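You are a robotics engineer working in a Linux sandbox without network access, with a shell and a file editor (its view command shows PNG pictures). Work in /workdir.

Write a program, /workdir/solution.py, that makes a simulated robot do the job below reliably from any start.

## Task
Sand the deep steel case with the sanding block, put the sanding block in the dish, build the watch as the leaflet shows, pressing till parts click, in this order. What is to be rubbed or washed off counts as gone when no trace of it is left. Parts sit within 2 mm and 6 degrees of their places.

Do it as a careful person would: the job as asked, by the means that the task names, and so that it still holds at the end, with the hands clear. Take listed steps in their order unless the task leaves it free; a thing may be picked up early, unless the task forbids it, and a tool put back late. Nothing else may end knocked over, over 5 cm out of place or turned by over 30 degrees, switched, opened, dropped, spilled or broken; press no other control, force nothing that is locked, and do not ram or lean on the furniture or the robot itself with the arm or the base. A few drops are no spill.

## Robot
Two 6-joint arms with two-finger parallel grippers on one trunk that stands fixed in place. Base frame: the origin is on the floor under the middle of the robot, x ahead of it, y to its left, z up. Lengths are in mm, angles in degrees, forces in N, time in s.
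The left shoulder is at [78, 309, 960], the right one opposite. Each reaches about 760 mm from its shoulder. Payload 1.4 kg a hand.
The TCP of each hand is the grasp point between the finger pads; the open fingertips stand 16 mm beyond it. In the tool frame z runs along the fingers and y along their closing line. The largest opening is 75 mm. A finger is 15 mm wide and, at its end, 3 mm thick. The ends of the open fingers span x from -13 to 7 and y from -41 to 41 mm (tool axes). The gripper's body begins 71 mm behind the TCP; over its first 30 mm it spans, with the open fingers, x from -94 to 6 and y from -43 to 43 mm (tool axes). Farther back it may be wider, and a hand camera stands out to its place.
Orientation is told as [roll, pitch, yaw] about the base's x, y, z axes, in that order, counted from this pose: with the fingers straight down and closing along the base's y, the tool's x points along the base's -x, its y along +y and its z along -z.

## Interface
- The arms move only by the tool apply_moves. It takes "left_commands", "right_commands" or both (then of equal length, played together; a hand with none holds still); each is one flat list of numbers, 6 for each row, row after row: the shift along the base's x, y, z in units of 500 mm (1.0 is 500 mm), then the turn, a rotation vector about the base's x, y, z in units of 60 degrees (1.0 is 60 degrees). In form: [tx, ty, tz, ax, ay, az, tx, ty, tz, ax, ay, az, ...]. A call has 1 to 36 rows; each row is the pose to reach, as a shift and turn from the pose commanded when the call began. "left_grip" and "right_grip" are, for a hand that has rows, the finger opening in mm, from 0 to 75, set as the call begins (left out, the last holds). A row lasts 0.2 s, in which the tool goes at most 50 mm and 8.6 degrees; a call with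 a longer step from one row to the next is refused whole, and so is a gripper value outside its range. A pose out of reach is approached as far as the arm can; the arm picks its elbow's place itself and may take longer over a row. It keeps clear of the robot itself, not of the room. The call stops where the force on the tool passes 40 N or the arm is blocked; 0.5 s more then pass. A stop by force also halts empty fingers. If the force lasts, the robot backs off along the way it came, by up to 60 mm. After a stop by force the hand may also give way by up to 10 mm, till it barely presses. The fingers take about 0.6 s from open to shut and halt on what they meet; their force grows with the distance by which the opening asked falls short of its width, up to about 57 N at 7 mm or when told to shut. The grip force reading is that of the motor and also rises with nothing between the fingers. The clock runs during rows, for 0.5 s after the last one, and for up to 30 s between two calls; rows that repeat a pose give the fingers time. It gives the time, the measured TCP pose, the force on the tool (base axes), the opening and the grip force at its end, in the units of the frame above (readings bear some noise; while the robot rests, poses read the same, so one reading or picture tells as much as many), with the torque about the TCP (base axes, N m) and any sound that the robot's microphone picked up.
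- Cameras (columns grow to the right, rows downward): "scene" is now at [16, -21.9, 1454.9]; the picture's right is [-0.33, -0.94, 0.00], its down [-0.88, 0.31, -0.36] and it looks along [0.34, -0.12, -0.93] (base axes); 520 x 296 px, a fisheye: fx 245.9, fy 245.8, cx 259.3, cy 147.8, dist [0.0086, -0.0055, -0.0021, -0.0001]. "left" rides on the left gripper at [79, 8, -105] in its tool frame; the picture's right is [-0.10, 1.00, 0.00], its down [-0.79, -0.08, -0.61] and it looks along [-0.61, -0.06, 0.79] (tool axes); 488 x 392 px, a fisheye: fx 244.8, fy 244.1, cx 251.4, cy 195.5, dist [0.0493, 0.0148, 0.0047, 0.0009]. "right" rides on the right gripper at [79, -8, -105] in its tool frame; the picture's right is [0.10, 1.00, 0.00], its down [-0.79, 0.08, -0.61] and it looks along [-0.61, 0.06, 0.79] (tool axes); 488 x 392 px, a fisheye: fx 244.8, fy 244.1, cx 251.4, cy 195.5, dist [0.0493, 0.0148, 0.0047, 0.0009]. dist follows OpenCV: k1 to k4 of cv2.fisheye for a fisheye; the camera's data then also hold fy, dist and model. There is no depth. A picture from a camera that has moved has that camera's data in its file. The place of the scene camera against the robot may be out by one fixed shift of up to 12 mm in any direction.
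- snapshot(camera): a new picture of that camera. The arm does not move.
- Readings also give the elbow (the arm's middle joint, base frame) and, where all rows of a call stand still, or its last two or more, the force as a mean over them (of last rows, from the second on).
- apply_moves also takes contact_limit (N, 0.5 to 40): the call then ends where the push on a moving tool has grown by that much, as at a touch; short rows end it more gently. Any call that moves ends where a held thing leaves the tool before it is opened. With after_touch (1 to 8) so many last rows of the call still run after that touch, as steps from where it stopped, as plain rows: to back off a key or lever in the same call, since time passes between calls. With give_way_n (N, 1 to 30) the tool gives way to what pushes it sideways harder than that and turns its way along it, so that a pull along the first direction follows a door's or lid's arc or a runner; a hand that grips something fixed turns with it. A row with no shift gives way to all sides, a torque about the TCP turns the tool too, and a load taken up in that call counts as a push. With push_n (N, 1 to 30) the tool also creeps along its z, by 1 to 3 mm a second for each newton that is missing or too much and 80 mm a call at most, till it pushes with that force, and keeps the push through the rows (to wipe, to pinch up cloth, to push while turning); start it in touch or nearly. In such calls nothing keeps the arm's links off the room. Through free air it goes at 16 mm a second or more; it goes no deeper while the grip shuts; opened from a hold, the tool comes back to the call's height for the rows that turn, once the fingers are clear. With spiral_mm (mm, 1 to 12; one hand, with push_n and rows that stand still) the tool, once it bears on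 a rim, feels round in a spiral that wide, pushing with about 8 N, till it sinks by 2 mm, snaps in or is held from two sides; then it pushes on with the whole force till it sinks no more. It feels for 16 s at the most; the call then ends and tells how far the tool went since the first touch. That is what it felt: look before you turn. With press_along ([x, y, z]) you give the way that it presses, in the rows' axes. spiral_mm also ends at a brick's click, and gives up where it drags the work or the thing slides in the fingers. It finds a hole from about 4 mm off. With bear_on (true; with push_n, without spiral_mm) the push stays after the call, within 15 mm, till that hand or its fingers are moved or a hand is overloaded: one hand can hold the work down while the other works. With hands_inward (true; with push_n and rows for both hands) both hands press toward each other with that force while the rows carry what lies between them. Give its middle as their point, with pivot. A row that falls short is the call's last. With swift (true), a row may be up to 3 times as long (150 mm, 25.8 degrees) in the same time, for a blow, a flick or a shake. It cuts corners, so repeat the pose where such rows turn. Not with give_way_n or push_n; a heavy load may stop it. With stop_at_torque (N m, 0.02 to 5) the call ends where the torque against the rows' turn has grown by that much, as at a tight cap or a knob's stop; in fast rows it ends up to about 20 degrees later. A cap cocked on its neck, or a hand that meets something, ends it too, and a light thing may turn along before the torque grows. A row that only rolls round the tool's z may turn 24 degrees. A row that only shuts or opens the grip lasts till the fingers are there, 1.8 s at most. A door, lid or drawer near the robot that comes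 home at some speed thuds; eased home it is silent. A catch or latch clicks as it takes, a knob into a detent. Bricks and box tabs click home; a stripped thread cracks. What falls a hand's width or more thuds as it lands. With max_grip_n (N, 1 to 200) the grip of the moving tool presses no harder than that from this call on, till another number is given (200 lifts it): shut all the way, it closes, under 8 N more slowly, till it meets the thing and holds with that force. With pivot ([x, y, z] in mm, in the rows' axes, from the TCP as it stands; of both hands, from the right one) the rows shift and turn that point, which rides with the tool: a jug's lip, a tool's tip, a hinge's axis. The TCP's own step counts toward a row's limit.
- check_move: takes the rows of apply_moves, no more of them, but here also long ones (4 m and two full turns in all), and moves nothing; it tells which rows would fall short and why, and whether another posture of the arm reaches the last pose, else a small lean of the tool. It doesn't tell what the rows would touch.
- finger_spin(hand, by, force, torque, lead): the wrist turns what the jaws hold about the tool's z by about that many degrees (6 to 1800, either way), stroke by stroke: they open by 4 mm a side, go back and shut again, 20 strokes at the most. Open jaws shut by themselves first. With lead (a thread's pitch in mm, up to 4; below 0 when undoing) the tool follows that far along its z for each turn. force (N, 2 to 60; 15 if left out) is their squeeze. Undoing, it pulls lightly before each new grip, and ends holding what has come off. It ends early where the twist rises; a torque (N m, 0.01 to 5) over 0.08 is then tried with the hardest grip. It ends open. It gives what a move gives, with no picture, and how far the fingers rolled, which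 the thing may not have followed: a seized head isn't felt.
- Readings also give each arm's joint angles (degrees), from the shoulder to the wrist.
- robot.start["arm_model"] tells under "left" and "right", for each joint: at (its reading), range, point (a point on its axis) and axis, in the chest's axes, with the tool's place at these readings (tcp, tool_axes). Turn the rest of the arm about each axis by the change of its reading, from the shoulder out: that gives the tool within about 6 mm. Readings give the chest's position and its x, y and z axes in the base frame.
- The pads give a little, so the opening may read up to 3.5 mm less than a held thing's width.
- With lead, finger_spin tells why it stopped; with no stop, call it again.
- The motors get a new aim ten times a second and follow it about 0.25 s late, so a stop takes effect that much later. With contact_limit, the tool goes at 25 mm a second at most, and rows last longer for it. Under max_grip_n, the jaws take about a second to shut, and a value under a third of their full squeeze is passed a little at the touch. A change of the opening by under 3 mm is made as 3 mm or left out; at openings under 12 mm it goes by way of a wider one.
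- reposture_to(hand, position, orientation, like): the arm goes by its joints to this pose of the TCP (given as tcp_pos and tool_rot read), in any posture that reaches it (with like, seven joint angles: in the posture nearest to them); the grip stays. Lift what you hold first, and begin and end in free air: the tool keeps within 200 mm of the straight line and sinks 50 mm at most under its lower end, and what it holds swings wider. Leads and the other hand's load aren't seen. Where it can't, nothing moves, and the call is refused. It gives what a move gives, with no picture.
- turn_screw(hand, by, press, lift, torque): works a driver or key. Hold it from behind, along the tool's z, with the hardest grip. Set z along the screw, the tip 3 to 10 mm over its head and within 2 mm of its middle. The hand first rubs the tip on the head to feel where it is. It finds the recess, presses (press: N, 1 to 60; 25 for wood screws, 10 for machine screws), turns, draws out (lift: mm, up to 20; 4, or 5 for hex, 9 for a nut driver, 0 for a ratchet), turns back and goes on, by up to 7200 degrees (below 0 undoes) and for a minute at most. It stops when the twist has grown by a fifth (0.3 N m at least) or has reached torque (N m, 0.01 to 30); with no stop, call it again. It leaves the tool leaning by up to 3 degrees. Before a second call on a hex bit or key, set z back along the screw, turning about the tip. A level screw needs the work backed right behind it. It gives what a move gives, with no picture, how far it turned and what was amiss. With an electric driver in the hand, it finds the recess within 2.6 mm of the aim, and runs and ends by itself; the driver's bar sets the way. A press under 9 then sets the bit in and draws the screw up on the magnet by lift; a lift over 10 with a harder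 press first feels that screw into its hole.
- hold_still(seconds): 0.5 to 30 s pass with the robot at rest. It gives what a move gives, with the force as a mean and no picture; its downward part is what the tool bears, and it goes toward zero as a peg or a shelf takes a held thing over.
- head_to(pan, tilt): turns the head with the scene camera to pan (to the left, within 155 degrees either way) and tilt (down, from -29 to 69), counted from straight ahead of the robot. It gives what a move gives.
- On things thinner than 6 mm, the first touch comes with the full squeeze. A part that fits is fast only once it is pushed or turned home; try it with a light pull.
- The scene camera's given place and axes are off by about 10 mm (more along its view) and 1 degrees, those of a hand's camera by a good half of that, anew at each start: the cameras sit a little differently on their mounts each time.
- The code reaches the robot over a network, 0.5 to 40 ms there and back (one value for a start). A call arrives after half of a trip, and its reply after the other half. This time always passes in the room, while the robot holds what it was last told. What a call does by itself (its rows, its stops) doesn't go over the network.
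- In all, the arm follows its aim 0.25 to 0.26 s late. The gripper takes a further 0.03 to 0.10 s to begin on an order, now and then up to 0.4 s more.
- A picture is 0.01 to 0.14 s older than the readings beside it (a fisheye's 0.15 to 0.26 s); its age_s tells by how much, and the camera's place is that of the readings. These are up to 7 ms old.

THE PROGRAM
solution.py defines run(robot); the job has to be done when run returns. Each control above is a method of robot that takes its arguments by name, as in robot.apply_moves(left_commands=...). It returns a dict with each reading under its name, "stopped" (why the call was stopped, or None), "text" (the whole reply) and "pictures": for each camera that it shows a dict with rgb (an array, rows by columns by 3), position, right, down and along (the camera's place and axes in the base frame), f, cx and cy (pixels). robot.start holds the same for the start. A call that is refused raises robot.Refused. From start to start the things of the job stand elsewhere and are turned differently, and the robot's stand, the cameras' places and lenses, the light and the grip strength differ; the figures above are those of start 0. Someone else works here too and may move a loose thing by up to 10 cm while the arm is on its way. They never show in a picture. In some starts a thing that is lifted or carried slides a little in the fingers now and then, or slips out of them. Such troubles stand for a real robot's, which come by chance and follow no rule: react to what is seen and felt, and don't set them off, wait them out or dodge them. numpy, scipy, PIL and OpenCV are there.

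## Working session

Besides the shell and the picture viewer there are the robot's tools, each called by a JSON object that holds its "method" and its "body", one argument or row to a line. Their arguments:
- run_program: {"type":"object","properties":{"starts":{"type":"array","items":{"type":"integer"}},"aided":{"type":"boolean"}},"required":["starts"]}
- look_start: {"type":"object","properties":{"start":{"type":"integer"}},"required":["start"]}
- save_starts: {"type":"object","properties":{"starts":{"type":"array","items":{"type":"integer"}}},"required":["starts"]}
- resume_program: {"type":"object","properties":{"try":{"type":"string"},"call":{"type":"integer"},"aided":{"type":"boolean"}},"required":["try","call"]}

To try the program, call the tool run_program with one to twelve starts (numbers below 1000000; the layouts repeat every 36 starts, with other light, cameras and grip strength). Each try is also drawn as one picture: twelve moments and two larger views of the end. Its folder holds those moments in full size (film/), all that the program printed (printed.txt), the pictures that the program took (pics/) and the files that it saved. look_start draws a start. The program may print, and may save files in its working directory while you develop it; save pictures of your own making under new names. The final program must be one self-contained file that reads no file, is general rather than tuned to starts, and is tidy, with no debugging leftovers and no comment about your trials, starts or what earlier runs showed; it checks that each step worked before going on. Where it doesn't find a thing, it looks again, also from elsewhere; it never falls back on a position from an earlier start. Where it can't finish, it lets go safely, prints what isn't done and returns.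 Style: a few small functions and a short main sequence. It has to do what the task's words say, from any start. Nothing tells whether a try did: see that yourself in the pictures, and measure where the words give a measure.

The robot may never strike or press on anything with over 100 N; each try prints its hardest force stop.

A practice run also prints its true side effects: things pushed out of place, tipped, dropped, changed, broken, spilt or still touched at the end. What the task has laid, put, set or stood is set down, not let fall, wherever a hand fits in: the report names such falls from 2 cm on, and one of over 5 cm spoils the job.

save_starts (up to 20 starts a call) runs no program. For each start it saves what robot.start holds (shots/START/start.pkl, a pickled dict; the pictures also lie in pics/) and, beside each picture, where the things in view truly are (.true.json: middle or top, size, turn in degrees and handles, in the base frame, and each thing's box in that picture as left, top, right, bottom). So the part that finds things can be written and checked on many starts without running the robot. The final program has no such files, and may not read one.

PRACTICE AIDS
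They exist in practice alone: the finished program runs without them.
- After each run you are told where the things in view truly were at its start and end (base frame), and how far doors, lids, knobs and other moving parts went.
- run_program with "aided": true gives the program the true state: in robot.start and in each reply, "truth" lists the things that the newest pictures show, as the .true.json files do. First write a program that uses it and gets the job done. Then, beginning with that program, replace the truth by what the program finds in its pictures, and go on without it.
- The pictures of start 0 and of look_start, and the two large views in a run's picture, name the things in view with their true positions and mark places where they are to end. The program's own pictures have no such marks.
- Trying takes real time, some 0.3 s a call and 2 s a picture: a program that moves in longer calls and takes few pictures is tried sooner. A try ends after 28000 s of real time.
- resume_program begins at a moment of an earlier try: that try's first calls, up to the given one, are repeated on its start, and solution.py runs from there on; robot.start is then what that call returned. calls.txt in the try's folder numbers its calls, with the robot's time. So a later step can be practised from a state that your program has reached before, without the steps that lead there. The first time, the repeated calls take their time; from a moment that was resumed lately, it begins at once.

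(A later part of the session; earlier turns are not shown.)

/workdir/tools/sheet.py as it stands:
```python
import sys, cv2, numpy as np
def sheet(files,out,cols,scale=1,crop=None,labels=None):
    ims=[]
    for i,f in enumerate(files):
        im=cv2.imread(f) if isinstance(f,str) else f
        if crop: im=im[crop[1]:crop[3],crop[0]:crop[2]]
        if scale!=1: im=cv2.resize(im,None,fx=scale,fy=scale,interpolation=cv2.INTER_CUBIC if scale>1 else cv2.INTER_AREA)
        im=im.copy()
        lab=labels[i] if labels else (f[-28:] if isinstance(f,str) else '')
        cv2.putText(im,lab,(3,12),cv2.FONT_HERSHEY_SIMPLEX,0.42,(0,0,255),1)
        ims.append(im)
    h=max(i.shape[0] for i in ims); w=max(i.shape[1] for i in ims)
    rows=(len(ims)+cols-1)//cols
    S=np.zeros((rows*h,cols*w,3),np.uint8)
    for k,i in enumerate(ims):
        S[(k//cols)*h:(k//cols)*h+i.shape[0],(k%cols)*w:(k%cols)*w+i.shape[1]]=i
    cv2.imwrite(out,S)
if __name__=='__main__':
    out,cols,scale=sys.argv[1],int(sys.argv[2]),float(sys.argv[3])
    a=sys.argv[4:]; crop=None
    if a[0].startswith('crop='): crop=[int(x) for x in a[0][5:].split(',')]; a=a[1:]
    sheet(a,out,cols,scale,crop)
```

View /workdir/v/a.png

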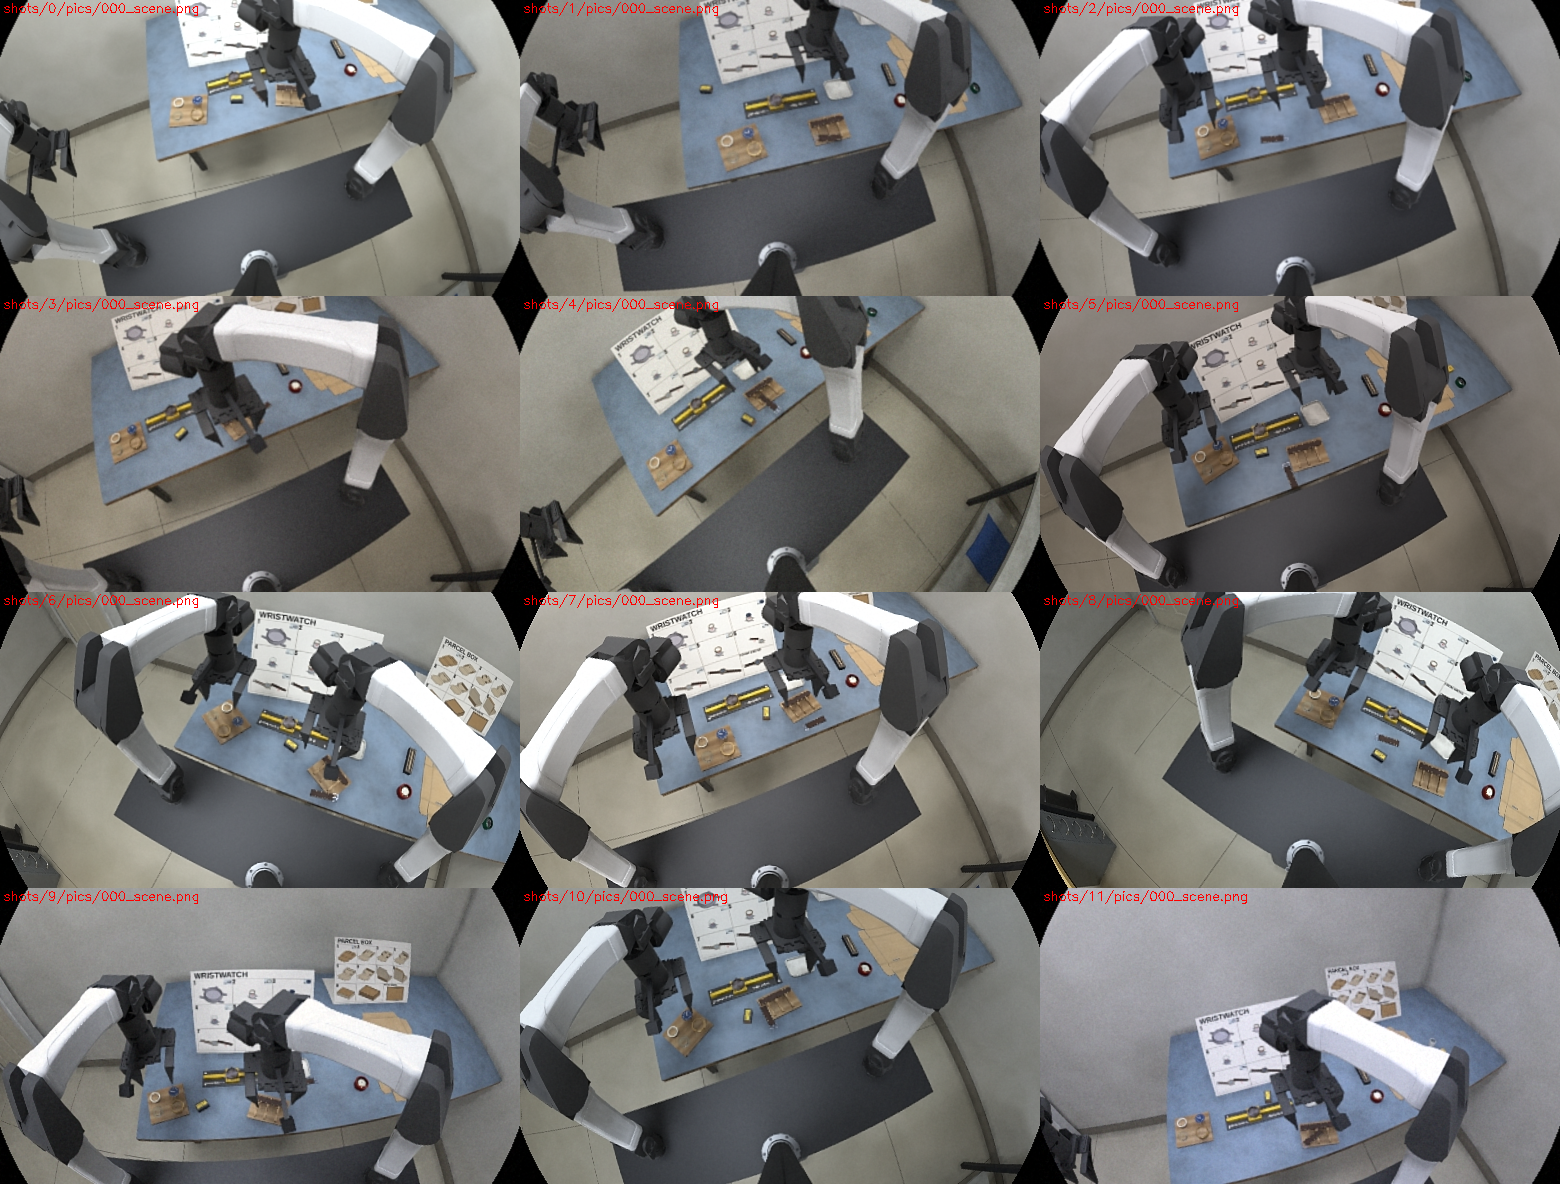

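View /workdir/v/b.png

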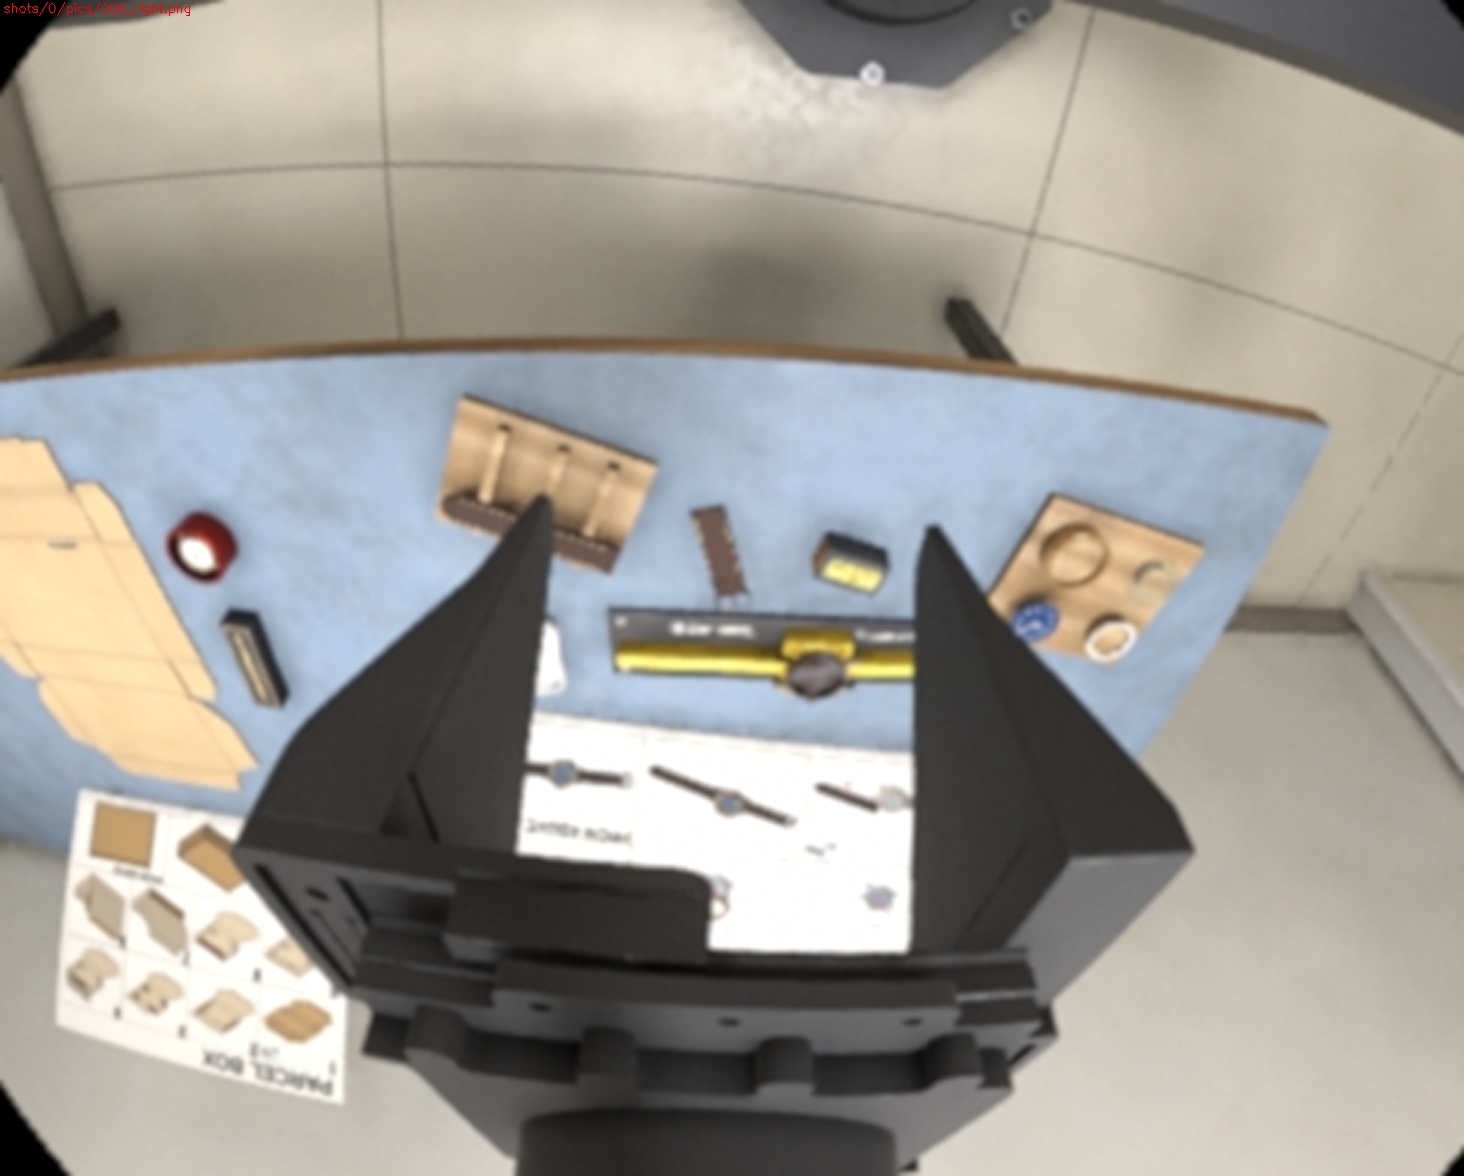

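```bash
cd /workdir; python3 - <<'E'
import json,pickle
import numpy as np
for s in range(36):
    d={}
    for c in ['scene','right','left']:
        for t in json.load(open(f'/workdir/shots/{s}/pics/000_{c}.true.json'))['things']:
            if 'centre' in t: d[t['name']]=t
    c=np.array(d['deep steel case']['centre'])
    def f(n):
        if n not in d: return '      --      '
        t=d[n]; p=np.array(t['centre'])-c
        return f"{p[0]:5.0f},{p[1]:4.0f},{t['centre'][2]:3.0f} {t['yaw']:4.0f}"+(f" t{t['tilt']}" if t['tilt'] else '')
    print(s, c[:2], d['deep steel case']['yaw'],'|blk',f('sanding block'),'|brd',f('watch parts board'),'|bk',f('buckle strap'),'|tl',f('tail strap'),'|dish',f('dish'),'|lf',f('watch leaflet'))
E
python3 tools/sheet.py v/a.png 4 0.8 $(for i in $(seq 12 35); do echo shots/$i/pics/000_scene.png; done)
```

```text
0 [ 572. -100.] -90.0 |blk   -88,  13,751   72 |brd   -72, 186,749 -104 |bk   -79, -67,742 -165 |tl  -109,-186,759 -111 |dish     8,-225,747  -90 |lf       --      
1 [ 422. -100.] -90.0 |blk   115, 224,751   71 |brd  -125, 137,749  -81 |bk  -163,-129,759 -101 |tl  -108,-146,759  -89 |dish     8,-225,747  -90 |lf   237, -38,873  -86
2 [522.   0.] -90.0 |blk     5, 132,751 -154 |brd  -119, 149,749  -83 |bk  -174, -33,742   80 |tl   -94,-255,759  -87 |dish     8,-225,747  -90 |lf   188, -68,873  -95
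3 [572.  50.] -90.0 |blk   -97,  -7,751  116 |brd       --       |bk  -121,-288,747  -69 t7 |tl  -115,-202,759  -77 |dish    -5,-215,747   16 |lf       --      
4 [ 522. -100.] -90.0 |blk  -167, -97,751 -165 |brd  -108, 197,749  -93 |bk  -167,-188,753    7 t27 |tl   -94,-205,759  -90 |dish     8,-225,747  -90 |lf   179, -78,873  -89
5 [422. -50.] -90.0 |blk   -75,  18,751  -97 |brd   -35, 175,749  -76 |bk  -175, -39,742  179 |tl  -110,-116,759  -94 |dish    -2,-199,747    4 |lf   221, -71,873  -80
6 [422. 100.] -90.0 |blk   -68, -31,751   73 |brd   -64, 204,749 -122 |bk  -185,-181,748   96 t10 |tl  -100,-191,759 -122 |dish     8,-225,747  -90 |lf   207,  -6,873  -80
7 [ 522. -100.] -90.0 |blk   -89, -91,751  -21 |brd  -137, 106,749  -90 |bk  -183,-226,742  -86 |tl   -82,-209,759  -81 |dish     8,-225,747  -90 |lf   188, -13,873  -91
8 [472. -50.] -90.0 |blk  -156, -12,751  -97 |brd   -89, 227,749  -88 |bk   -89, -17,742  -80 |tl  -117,-201,759  -83 |dish    -7,-209,747   71 |lf   232, -60,873  -88
9 [472.  50.] -90.0 |blk  -106, 103,751  -59 |brd   -92, 226,749  -75 |bk   -45,-249,742   97 |tl  -110,-117,759 -111 |dish     8,-225,747  -90 |lf   191, -86,873  -94
10 [472. -50.] -90.0 |blk  -116,   4,751  -24 |brd   -86, 205,749  -58 |bk  -142, -55,750    5 |tl   -81,-102,759  -82 |dish     8,-225,747  -90 |lf       --      
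11 [522. -50.] -90.0 |blk    57, -65,751  168 |brd    -1, 226,749  -89 |bk  -155,-154,759  -69 |tl  -118,-188,759 -102 |dish     8,-225,747  -90 |lf       --      
12 [472.   0.] -90.0 |blk  -148, -40,751   22 |brd   -17, 185,749  -98 |bk  -167,-131,759  -32 |tl  -110,-152,759  -79 |dish     8,-225,747  -90 |lf       --      
13 [472. -50.] -90.0 |blk  -129, -37,751  130 |brd   -53, 230,749  -75 |bk   -53,-282,742  -97 |tl   -98,-213,759  -90 |dish     3,-212,747   38 |lf   222, -96,873  -86
14 [472.   0.] -90.0 |blk  -128,  -4,751  -68 |brd  -122, 176,749  -90 |bk   -37,-121,748  -50 |tl  -106,-200,759  -83 |dish     8,-225,747  -90 |lf   216, -94,873  -83
15 [472.  50.] -90.0 |blk  -148, -81,751   71 |brd   -17, 176,749  -93 |bk  -100, -14,742  164 |tl   -99,-251,759  -79 |dish     8,-225,747  -90 |lf   170,  29,873  -87
16 [472. -50.] -90.0 |blk  -152, 239,751  125 |brd     8, 205,749  -61 |bk  -169,-283,742 -177 |tl   -80,-136,759  -89 |dish     8,-225,747  -90 |lf   234, -27,873  -82
17 [572.   0.] -90.0 |blk   -62,  44,751  124 |brd   -54, 191,749  -57 |bk  -106, -45,742 -137 |tl  -105,-240,759  -64 |dish     8,-225,747  -90 |lf       --      
18 [472. -50.] -90.0 |blk  -124, -80,751 -142 |brd  -114, 142,749 -114 |bk  -169,-194,742   73 |tl  -102,-244,759 -107 |dish     8,-225,747  -90 |lf   199, -38,873  -89
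19 [572. -50.] -90.0 |blk  -188,  40,751   52 |brd   -85, 217,749 -104 |bk   -91,  38,742  128 |tl  -117,-133,759  -81 |dish     8,-225,747  -90 |lf       --      
20 [472.  50.] -90.0 |blk  -118, -53,751   40 |brd  -103, 209,749 -127 |bk     9,-172,752 -131 t8 |tl  -103,-224,759  -83 |dish   -10,-248,747  -84 |lf   216, -54,873  -89
21 [472.   0.] -90.0 |blk    18,-168,751 -176 |brd  -108, 204,749  -67 |bk   -68,-157,742 -108 |tl    -1,-279,759 -103 |dish  -129,  50,747  165 |lf   220, -38,873  -78
22 [572.  50.] -90.0 |blk   -81, -17,751  103 |brd  -104, 154,749  -93 |bk  -168,-181,755   11 t19 |tl   -97,-156,759  -63 |dish     8,-225,747  -90 |lf       --      
23 [472.   0.] -90.0 |blk  -159,  18,751 -117 |brd    -3, 227,749 -103 |bk    24,-202,752   37 t11 |tl   -86,-137,759  -93 |dish    41,-209,747 -109 |lf   244,-117,873 -101
24 [472. 100.] -90.0 |blk  -123,  15,751 -127 |brd   -98, 185,749 -120 |bk  -151,-281,742   14 |tl  -125,-125,759  -92 |dish     8,-225,747  -90 |lf   183, -23,873  -94
25 [522.   0.] -90.0 |blk   -81, -62,751  -70 |brd  -120, 225,749 -107 |bk  -180, -31,742  118 |tl  -112,-175,759  -99 |dish     8,-225,747  -90 |lf       --      
26 [472.  50.] -90.0 |blk   -74, -98,751  109 |brd   -87, 190,749  -93 |bk  -164, -73,742   -2 |tl  -103,-211,759  -75 |dish     8,-225,747  -90 |lf   216, -78,873  -99
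27 [572.  50.] -90.0 |blk  -121,  32,751   67 |brd  -120, 202,749  -98 |bk  -121,-105,742 -179 |tl  -115,-205,759  -95 |dish     8,-225,747  -90 |lf       --      
28 [522. -50.] -90.0 |blk  -142,   8,751  -71 |brd   -77, 183,749  -71 |bk  -121, -90,742  -82 |tl  -114,-195,759  -76 |dish     8,-225,747  -90 |lf   229, -32,873  -74
29 [472.  50.] -90.0 |blk  -107,   4,751  -28 |brd   -32, 212,749  -82 |bk   -11,-180,756 -173 |tl  -129,-186,759  -90 |dish     8,-225,747  -90 |lf       --      
30 [522. -50.] -90.0 |blk    28, 262,751 -146 |brd  -118, 177,749  -95 |bk   -86,  31,742  -89 |tl   -96,-121,759  -64 |dish     8,-225,747  -90 |lf       --      
31 [422. 100.] -90.0 |blk  -127,  71,751   47 |brd   -82, 188,749  -91 |bk  -160, -72,755  125 t18 |tl   -91,-118,759  -88 |dish     4,-195,747 -165 |lf   227, -15,873  -75
32 [ 422. -100.] -90.0 |blk  -142, -10,751 -155 |brd   -41, 197,749  -70 |bk  -205,-299,742  179 |tl  -106,-229,759 -101 |dish     8,-225,747  -90 |lf   195,  32,873  -96
33 [422.  50.] -90.0 |blk  -135, -67,751  163 |brd   -95, 141,749  -94 |bk   -41,-195,749   90 t44 |tl  -110,-212,759  -95 |dish     8,-225,747  -90 |lf   198,-146,873  -96
34 [472. -50.] -90.0 |blk   -84,   0,751 -174 |brd   -92, 174,749  -89 |bk   -97,-285,742   27 |tl  -114,-126,759  -73 |dish     8,-225,747  -90 |lf   181, -98,873  -94
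35 [522. 100.] -90.0 |blk   -86, -46,751   78 |brd    10, 204,749 -105 |bk  -206,-174,742 -111 |tl  -109,-267,759  -88 |dish     8,-225,747  -90 |lf       --      
```

View /workdir/v/a.png

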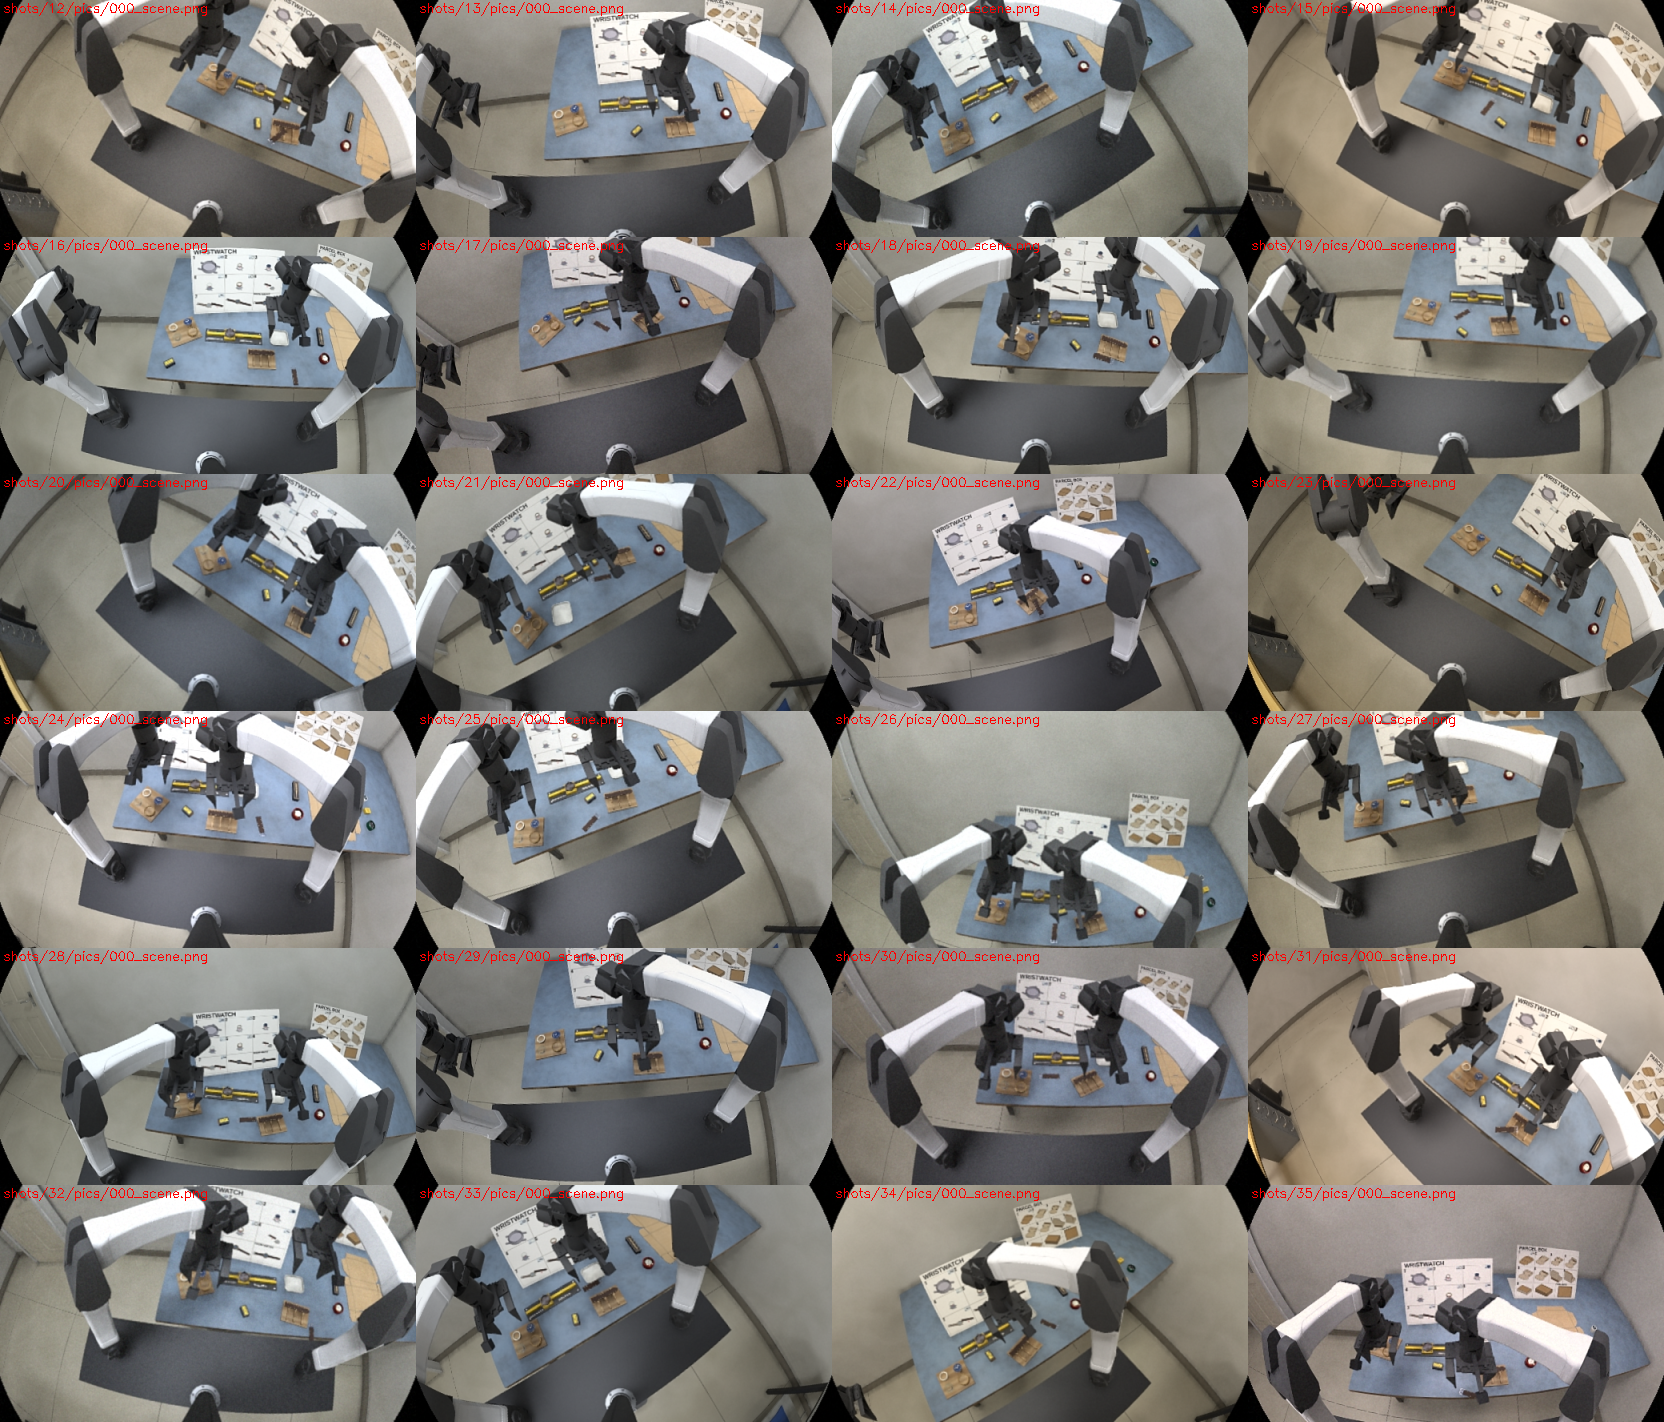

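```bash
cd /workdir; mkdir -p dev; cat > dev/lib0.py <<'E'
import numpy as np, cv2, pickle, json
from scipy.spatial.transform import Rotation as Rot
R0=np.diag([-1.,1,-1])
def rpy(r,p,y): return Rot.from_euler('xyz',[r,p,y],degrees=True).as_matrix()@R0
def rv(R): return Rot.from_matrix(R).as_rotvec(degrees=True)
def vr(v): return Rot.from_rotvec(v,degrees=True).as_matrix()
class Arm:
    def __init__(s,robot,side,st):
        s.r=robot; s.side=side; s.st=st
        s.cp,s.cR=s.pose()
    def pose(s):
        d=s.st['last']; return np.array(d[s.side+'_tcp_pos'],float), rpy(*d[s.side+'_tool_rot'])
    def rows(s,p,R,step=40,astep=7.5,hold=0,n=None):
        d=np.array(p)-s.cp; w=rv(R@s.cR.T)
        n=n or int(max(1,np.ceil(np.linalg.norm(d)/step),np.ceil(np.linalg.norm(w)/astep)))
        out=[]
        for i in list(range(1,n+1))+[n]*hold: out+=list(d*i/n/500)+list(w*i/n/60)
        return [float(x) for x in out]
    def go(s,p,R=None,grip=None,step=40,hold=0,n=None,**kw):
        R=s.cR if R is None else R
        a={s.side+'_commands':s.rows(p,R,step,hold=hold,n=n)}
        if grip is not None: a[s.side+'_grip']=grip
        d=s.r.apply_moves(**a,**kw); s.st['last']=d
        s.cp,s.cR=np.array(p,float),R
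        pp,RR=s.pose()
        print(s.side,'go',np.round(p,1),'err',np.round(pp-s.cp,1),np.round(rv(RR@R.T),1),'F',d[s.side+'_wrist_force'],'w',d[s.side+'_grip_width'],d[s.side+'_grasp_force'],d['stopped'],'t',d['clock'],d.get('sound',''))
        if d['stopped']: s.cp,s.cR=pp,RR
        return d
def truth(d):
    return {t['name']+('_top' if 'top' in t else ''):t for t in (d['truth'] if isinstance(d['truth'],list) else d['truth']['things'])}
E
cat > dev/e1.py <<'E'
def run(robot):
    st={'last':robot.start}
    L=Arm(robot,'left',st); R=Arm(robot,'right',st)
    print([m for m in dir(robot) if not m.startswith('_')])
    print(robot.start.keys()); print(str(robot.start['truth'])[:500])
    T=truth(robot.start)
    lf=np.array(T['watch leaflet']['centre'])
    d=R.go([343,-195,1000],rpy(0,-55,0))
    print(d['text']); print(d.keys(), d.get('pictures',{}).keys())
    for dz,dx in ((150,-110),(60,-150),(-10,-185)):
        for dy in (130,0,-130):
            R.go(lf+[dx,dy,dz],rpy(0,-58,0))
            d=robot.snapshot(camera='right')
    print(d['text']); print(d.keys(), d.get('pictures',{}).keys())
    R.go([343,-195,950],rpy(0,0,0))
    for n,off in (('deep steel case',[30,0,50]),('deep steel case',[0,0,25]),('deep steel case',[30,60,40]),('deep steel case',[30,-60,40]),('strap rest',[40,0,60]),('dish',[30,0,60]),('watch parts board',[40,0,60])):
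        R.go(np.array(T[n]['centre'])+off+[0,0,0],rpy(0,0,0))
        robot.snapshot(camera='right')
    R.go([343,-195,950],rpy(0,0,0))
    L.go([450,200,950],rpy(0,0,0))
    L.go(np.array(T['sanding block']['centre'])+[20,0,50],rpy(0,0,0))
    robot.snapshot(camera='left')
E
cat dev/lib0.py dev/e1.py > solution.py
```

```text
(no output)
```

{"method": "run_program", "body": {
  "starts": [1],
  "aided": true
}}

```text
start 1: the program ran to its end; ended at 33 s after 38 calls; force stops 0; side effects: none; picture: runs/003_start1/film.png
truly, at the start (base frame, mm): sanding block middle [537.0, 124.0, 751.0], turned 71.0 degrees; deep steel case middle [422.0, -100.0, 768.0], turned -90.0 degrees; dish top [430.0, -325.0, 744.0], turned -90.0 degrees; movement ring middle [319.0, 76.0, 759.0], turned -81.0 degrees; dial movement middle [330.0, 7.0, 760.0], turned -151.0 degrees; domed watch glass middle [264.0, 67.0, 759.0], turned -81.0 degrees; fluted bezel middle [274.0, -2.0, 760.0], turned -81.0 degrees; buckle strap middle [259.0, -229.0, 759.0], turned -101.0 degrees; tail strap middle [314.0, -246.0, 759.0], turned -89.0 degrees; strap rest middle [292.0, -247.0, 748.0], turned -89.0 degrees; dish middle [430.0, -325.0, 747.0], turned -90.0 degrees; watch parts board middle [297.0, 37.0, 749.0], turned -81.0 degrees; watch leaflet middle [659.0, -138.0, 873.0], turned -86.0 degrees; red tin middle [340.0, -545.0, 752.0], turned -80.0 degrees; strap carton middle [460.0, -550.0, 749.0], turned -6.0 degrees
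truly, at the end (base frame, mm): sanding block middle [537.0, 124.0, 751.0], turned 71.0 degrees; deep steel case middle [422.0, -100.0, 768.0], turned -90.0 degrees; dish top [430.0, -325.0, 744.0], turned -90.0 degrees; movement ring middle [319.0, 76.0, 759.0], turned -81.0 degrees; dial movement middle [330.0, 7.0, 760.0], turned -151.0 degrees; domed watch glass middle [264.0, 67.0, 759.0], turned -81.0 degrees; fluted bezel middle [274.0, -2.0, 760.0], turned -81.0 degrees; buckle strap middle [259.0, -229.0, 759.0], turned -101.0 degrees; tail strap middle [314.0, -246.0, 759.0], turned -89.0 degrees; strap rest middle [292.0, -247.0, 748.0], turned -89.0 degrees; dish middle [430.0, -325.0, 747.0], turned -90.0 degrees; watch parts board middle [297.0, 37.0, 749.0], turned -81.0 degrees; watch leaflet middle [659.0, -138.0, 873.0], turned -86.0 degrees; red tin middle [340.0, -545.0, 752.0], turned -80.0 degrees; strap carton middle [460.0, -550.0, 749.0], turned -6.0 degrees
truly, parts that move: parcel box left back ear turns from 90 (shut) to 0 (open) degrees: 0 at the start, 0 to 0 on the way, 0 at the end; parcel box left side turns from 90 (shut) to 0 (open) degrees: 0 at the start, 0 to 0 on the way, 0 at the end
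st_force', 'right_moment', 'right_grip_width', 'right_grasp_force', 'right_joint angles', 'right_elbow', "right joints allow a turn about the tool's z of", 'chest position', 'chest axes', 'head pan, tilt', 'truth', 'pictures']) dict_keys([])
right go [ 549.   -8. 1023.] err [-0.1 -1.   1.1] [ 0.2 -0.   0. ] F [-6.9, -6.4, -3.3] w 74.9 0.1 None t 4.0 
right go [ 549. -138. 1023.] err [ 1.5 -0.1 -1.3] [ 0.   0.2 -0.1] F [4.0, 2.4, 1.4] w 74.9 0.0 None t 5.4 
right go [ 549. -268. 1023.] err [ 1.3 -0.7 -1.5] [ 0.1  0.3 -0.2] F [1.3, 1.2, -2.5] w 74.9 0.0 None t 6.7 
right go [509.  -8. 933.] err [-2.3 -0.7  0.7] [0.2 0.  0.4] F [-5.7, -5.6, -1.5] w 74.9 0.1 None t 8.6 
right go [ 509. -138.  933.] err [ 0.5 -1.4 -1.4] [ 0.   0.2 -0.2] F [4.2, 3.0, -1.7] w 74.9 0.0 None t 10.0 
right go [ 509. -268.  933.] err [ 0.4 -0.4 -1. ] [ 0.1  0.2 -0.1] F [0.5, 0.5, 1.1] w 74.9 0.0 None t 11.3 
right go [474.  -8. 863.] err [-2.  -0.2  2.3] [0.2 0.  0.3] F [-2.7, -3.4, 0.2] w 74.9 0.2 None t 13.2 
right go [ 474. -138.  863.] err [-0.7 -0.3 -0.8] [-0.1  0.2 -0.2] F [2.9, 2.3, -1.5] w 74.9 0.1 None t 14.5 
right go [ 474. -268.  863.] err [-0.3  0.2 -0.2] [ 0.1  0.2 -0.1] F [0.7, 0.2, 2.4] w 74.9 0.1 None t 15.9 
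taken
dict_keys(['stopped', 'text', 'taken', 'truth', 'pictures']) dict_keys(['right'])
right go [ 343 -195  950] err [-1.3 -2.5 -0.6] [-0.2 -0.1 -0.1] F [-2.6, -0.3, -1.3] w 74.9 0.1 None t 18.0 
right go [ 452. -100.  818.] err [-2.  -1.2  1.3] [-0.1  0.1  0. ] F [-9.0, -4.0, 0.6] w 74.9 0.1 None t 19.5 
right go [ 422. -100.  793.] err [-1.8 -0.4 -2.9] [-0.3  0.4  0.1] F [6.0, 3.2, -2.1] w 74.9 0.0 None t 20.2 
right go [452. -40. 808.] err [2.2 0.6 5.3] [ 0.2 -0.3  0.1] F [-5.7, -3.9, -0.6] w 74.9 0.0 None t 21.1 
right go [ 452. -160.  808.] err [ 0.3  0.7 -2.3] [-0.2  0.1 -0.2] F [-1.5, -0.9, -0.6] w 74.9 0.0 None t 22.3 
right go [ 332. -247.  808.] err [ 0.   0.6 -0.4] [-0.3  0.2 -0.1] F [3.7, 1.5, -1.1] w 74.9 0.0 None t 23.6 
right go [ 460. -325.  807.] err [-1.8 -1.4  1.4] [-0.5  0.1 -0.2] F [-7.8, 1.2, 1.0] w 74.9 0.0 None t 24.9 
right go [337.  37. 809.] err [-0.7  0.4  0.4] [0.3 0.1 0.1] F [-5.3, -5.5, 0.4] w 74.9 0.1 None t 27.4 
right go [ 343 -195  950] err [ 0.6 -0.5 -2.6] [-0.3  0.4 -0.2] F [-1.5, 1.0, -2.5] w 74.9 0.0 None t 29.4 
left go [450 200 950] err [-1.1  0.2  0.8] [-0.1  0.  -0.1] F [-8.4, 3.2, -2.8] w 74.9 0.1 None t 31.3 
left go [557. 124. 801.] err [-44.4  31.3  59.5] [-0.3 -0.3 -0. ] F [4.1, -1.9, 0.4] w 74.9 0.1 None t 32.6
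```

```bash
cd /workdir; ls runs/003_start1 runs/003_start1/pics; head -c 3500 runs/003_start1/printed.txt; cat runs/003_start1/calls.txt | head -8
```

```text
runs/003_start1:
calls.txt
film
film.png
pics
printed.txt
solution.py

runs/003_start1/pics:
000_left.json
000_left.png
000_right.json
000_right.png
000_scene.json
000_scene.png
003_right.json
003_right.png
006_right.json
006_right.png
008_right.json
008_right.png
010_right.json
010_right.png
012_right.json
012_right.png
015_right.json
015_right.png
017_right.json
017_right.png
019_right.json
019_right.png
021_right.json
021_right.png
025_right.json
025_right.png
027_right.json
027_right.png
029_right.json
029_right.png
031_right.json
031_right.png
034_right.json
034_right.png
036_right.json
036_right.png
038_right.json
038_right.png
043_left.json
043_left.png
['Refused', 'start']
dict_keys(['stopped', 'text', 'clock', 'left_tcp_pos', 'left_tool_rot', 'left_wrist_force', 'left_moment', 'left_grip_width', 'left_grasp_force', 'left_joint angles', 'left_elbow', 'right_tcp_pos', 'right_tool_rot', 'right_wrist_force', 'right_moment', 'right_grip_width', 'right_grasp_force', 'right_joint angles', 'right_elbow', 'chest position', 'chest axes', 'head pan, tilt', 'truth', 'pictures', 'arm_model'])
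[{'name': 'sanding block', 'centre': [537.0, 124.0, 751.0], 'size': [44.0, 25.0, 22.0], 'yaw': 71.0, 'tilt': 0, 'foot_top_z': [740.0, 762.0]}, {'name': 'deep steel case', 'centre': [422.0, -100.0, 768.0], 'size': [59.0, 49.0, 12.0], 'yaw': -90.0, 'tilt': 0, 'foot_top_z': [762.0, 773.0]}, {'name': 'dish', 'top': [430.0, -325.0, 744.0], 'size': [84.0, 74.0], 'yaw': -90.0}, {'name': 'movement ring', 'centre': [319.0, 76.0, 759.0], 'size': [37.0, 37.0, 4.0], 'yaw': -81.0, 'tilt': 0, 'foot_top_z': [7
right go [ 343 -195 1000] err [0.1 0.3 0.4] [ 0.3  0.1 -0.1] F [2.1, 1.1, 1.9] w 74.9 0.1 None t 2.1 
clock: 2.1
left_tcp_pos: [289.4, 419.5, 973.7]
left_tool_rot: [0.8, 0.0, 0.1]
left_wrist_force: [0.5, -0.5, 0.0]
left_moment: [0.0, -0.01, 0.0]
left_grip_width: 74.9
left_grasp_force: 0.0
left_joint angles: [-23.2, 5.4, 0.0, 100.4, 73.9, 90.7, -23.1]
left_elbow: [101.2, 318.0, 1223.0]
right_tcp_pos: [343.1, -194.7, 1000.4]
right_tool_rot: [0.5, -54.9, -0.5]
right_wrist_force: [2.1, 1.1, 1.9]
right_moment: [0.03, 0.13, 0.05]
right_grip_width: 74.9
right_grasp_force: 0.1
right_joint angles: [31.4, -28.8, 0.0, 135.3, 22.9, 115.2, 19.6]
right_elbow: [-31.9, -356.2, 1191.0]
right joints allow a turn about the tool's z of: [100.0, -140.0]
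chest position: [-0.2, -0.0, 960.1]
chest axes: [[1.0, 0.0, 0.0], [0.0, 1.0, 0.0], [0.0, 0.0, 1.0]]
head pan, tilt: [-13.1, 68.8]
dict_keys(['stopped', 'text', 'clock', 'left_tcp_pos', 'left_tool_rot', 'left_wrist_force', 'left_moment', 'left_grip_width', 'left_grasp_force', 'left_joint angles', 'left_elbow', 'right_tcp_pos', 'right_tool_rot', 'right_wrist_force', 'right_moment', 'right_grip_width', 'right_grasp_force', 'right_joint angles', 'right_elbow', "right joints allow a turn about the tool's z of", 'chest position', 'chest axes', 'head pan, tilt', 'truth', 'pictures']) dict_keys([])
right go [ 549.   -8. 1023.] err [-0.1 -1.   1.1] [ 0.2 -0.   0. ] F [-6.9, -6.4, -3.3] w 74.9 0.1 None t 4.0 
right go [ 549. -138. 1023.] err [ 1.5 -0.1 -1.3] [ 0.   0.2 -0.1] F [4.0, 2.4, 1.4] w 74.9 0.0 None t 5.4 
right go [ 549. -268. 1023.] err [ 1.3 -0.7 -1.5] [ 0.1  0.3 -0.2] F [1.3, 1.2, -2.5] w 74.9 0.0 None t 6.7 
right go [509.  -8. 933.] err [-2.3 -0.7  0.7] [0.2 0.  0.4] F [-5.7, -5.6, -1.5] w 74.9 0.1 None t 8.6 
right go [ 509. -138.  933.] err [ 0.5 -1.4 -1.4] [ 0.   0.2 -0.2] F [4.2, 3.0, -1.7] w 74.9 0.0 None t 10.0 
right go [ 509. -268.  933.] err [ 0.4 -0.4 -1. ] [ 0.1  0.2 -0.1] F [0.5, 0.5, 1.1] w 74.9 0.0 None t 11.3 
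right go [474.  -8. 863.] err [-2.  -0.2  2.3] [0.2 0.  0.3] F [-2.7, -3.4, 0.2] w 74.9 0.2 None t 13.2 
right go [ 474. -138.  863.] err [-0.7 -0.3 -0.8] [-0.1  0.2 -0.2] F [2.9, 2.3, -1.5] w 74.9 0.1 None t 14.5 
right go [ 474. -268.  863.] err [-0.3  0.2 -0.2] [ 0.1  0.2 -0.1] F [0.7, 0.2, 2.4] w 74.9 0.1 None t 15.9 
taken
dict_keys(['stopped', 'text', 'taken', 'truth', 'pictures']) dict_keys(['right'])
right go [ 343 -195  950] err [-1.3 -2.5 -0.6] [-0.2 -0.1 -0.1] F [-2.6, -0.3, -1.3] w 74.9 0.1 None t 18.0 
right go [ 452. -100.  818.] err [-2.  -1.2  1.31 2.1 s apply_moves
2 4.0 s apply_moves
3 4.1 s snapshot
4 5.4 s apply_moves
5 5.4 s snapshot
6 6.7 s apply_moves
7 6.7 s snapshot
8 8.6 s apply_moves
```

View /workdir/runs/003_start1/film.png

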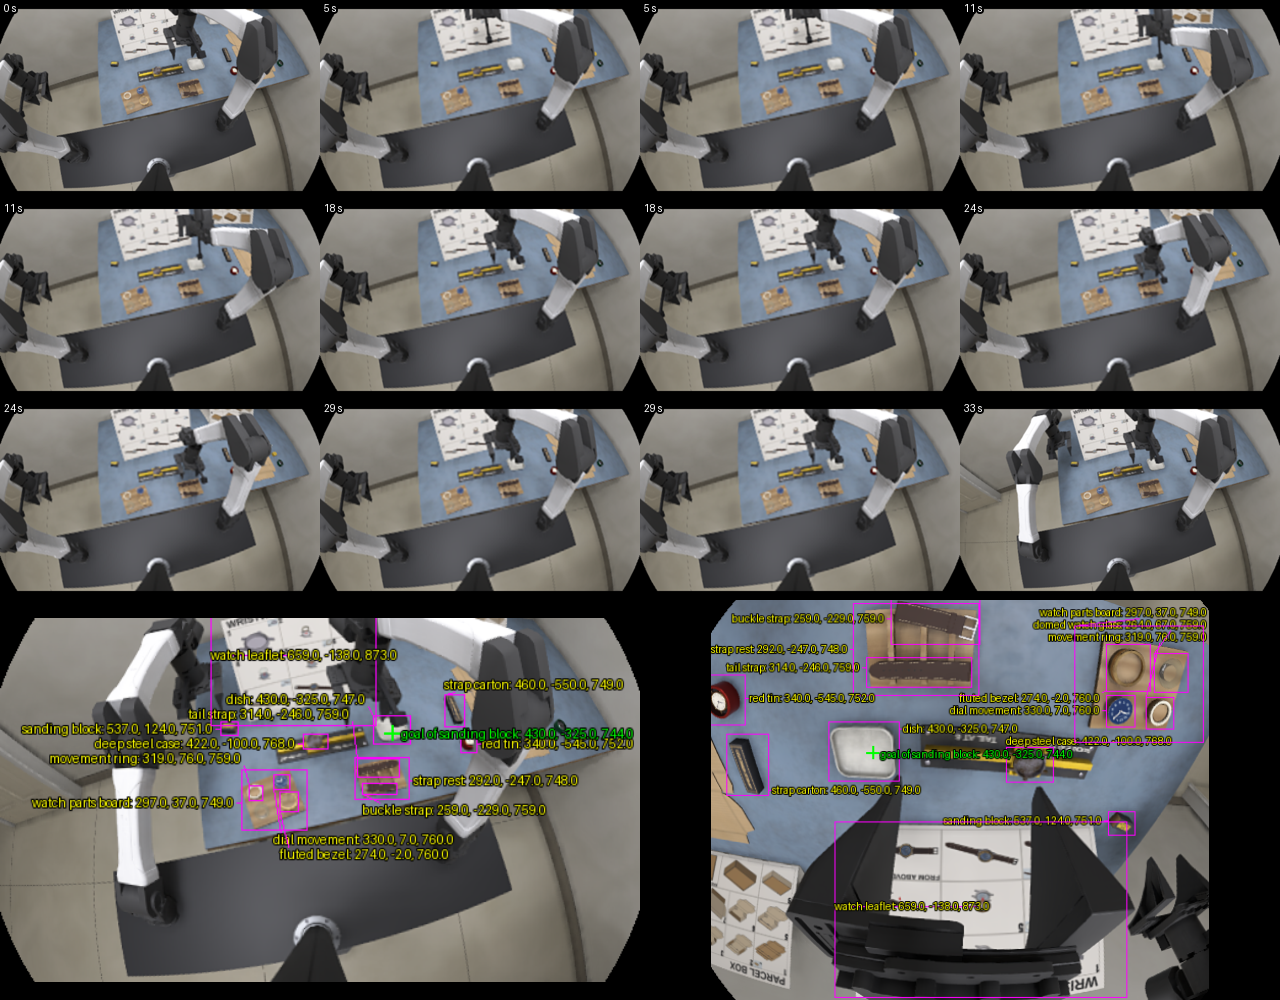

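```bash
cd /workdir; python3 - <<'E'
import sys; sys.path.insert(0,'tools')
from sheet import *
P='runs/003_start1/pics/'
ims=[cv2.imread(P+f'{n:03d}_right.png')[::-1,::-1] for n in (3,6,8,10,12,15,17,19,21)]
sheet(ims,'v/a.png',3,1.2,labels=list('123456789'))
ims=[cv2.imread(P+f'{n:03d}_right.png')[::-1,::-1] for n in (25,27,29,31,34,36,38)]+[cv2.imread(P+'043_left.png')[::-1,::-1]]
sheet(ims,'v/b.png',3,1.2,labels=list('123456789'))
E
```

```text
(no output)
```

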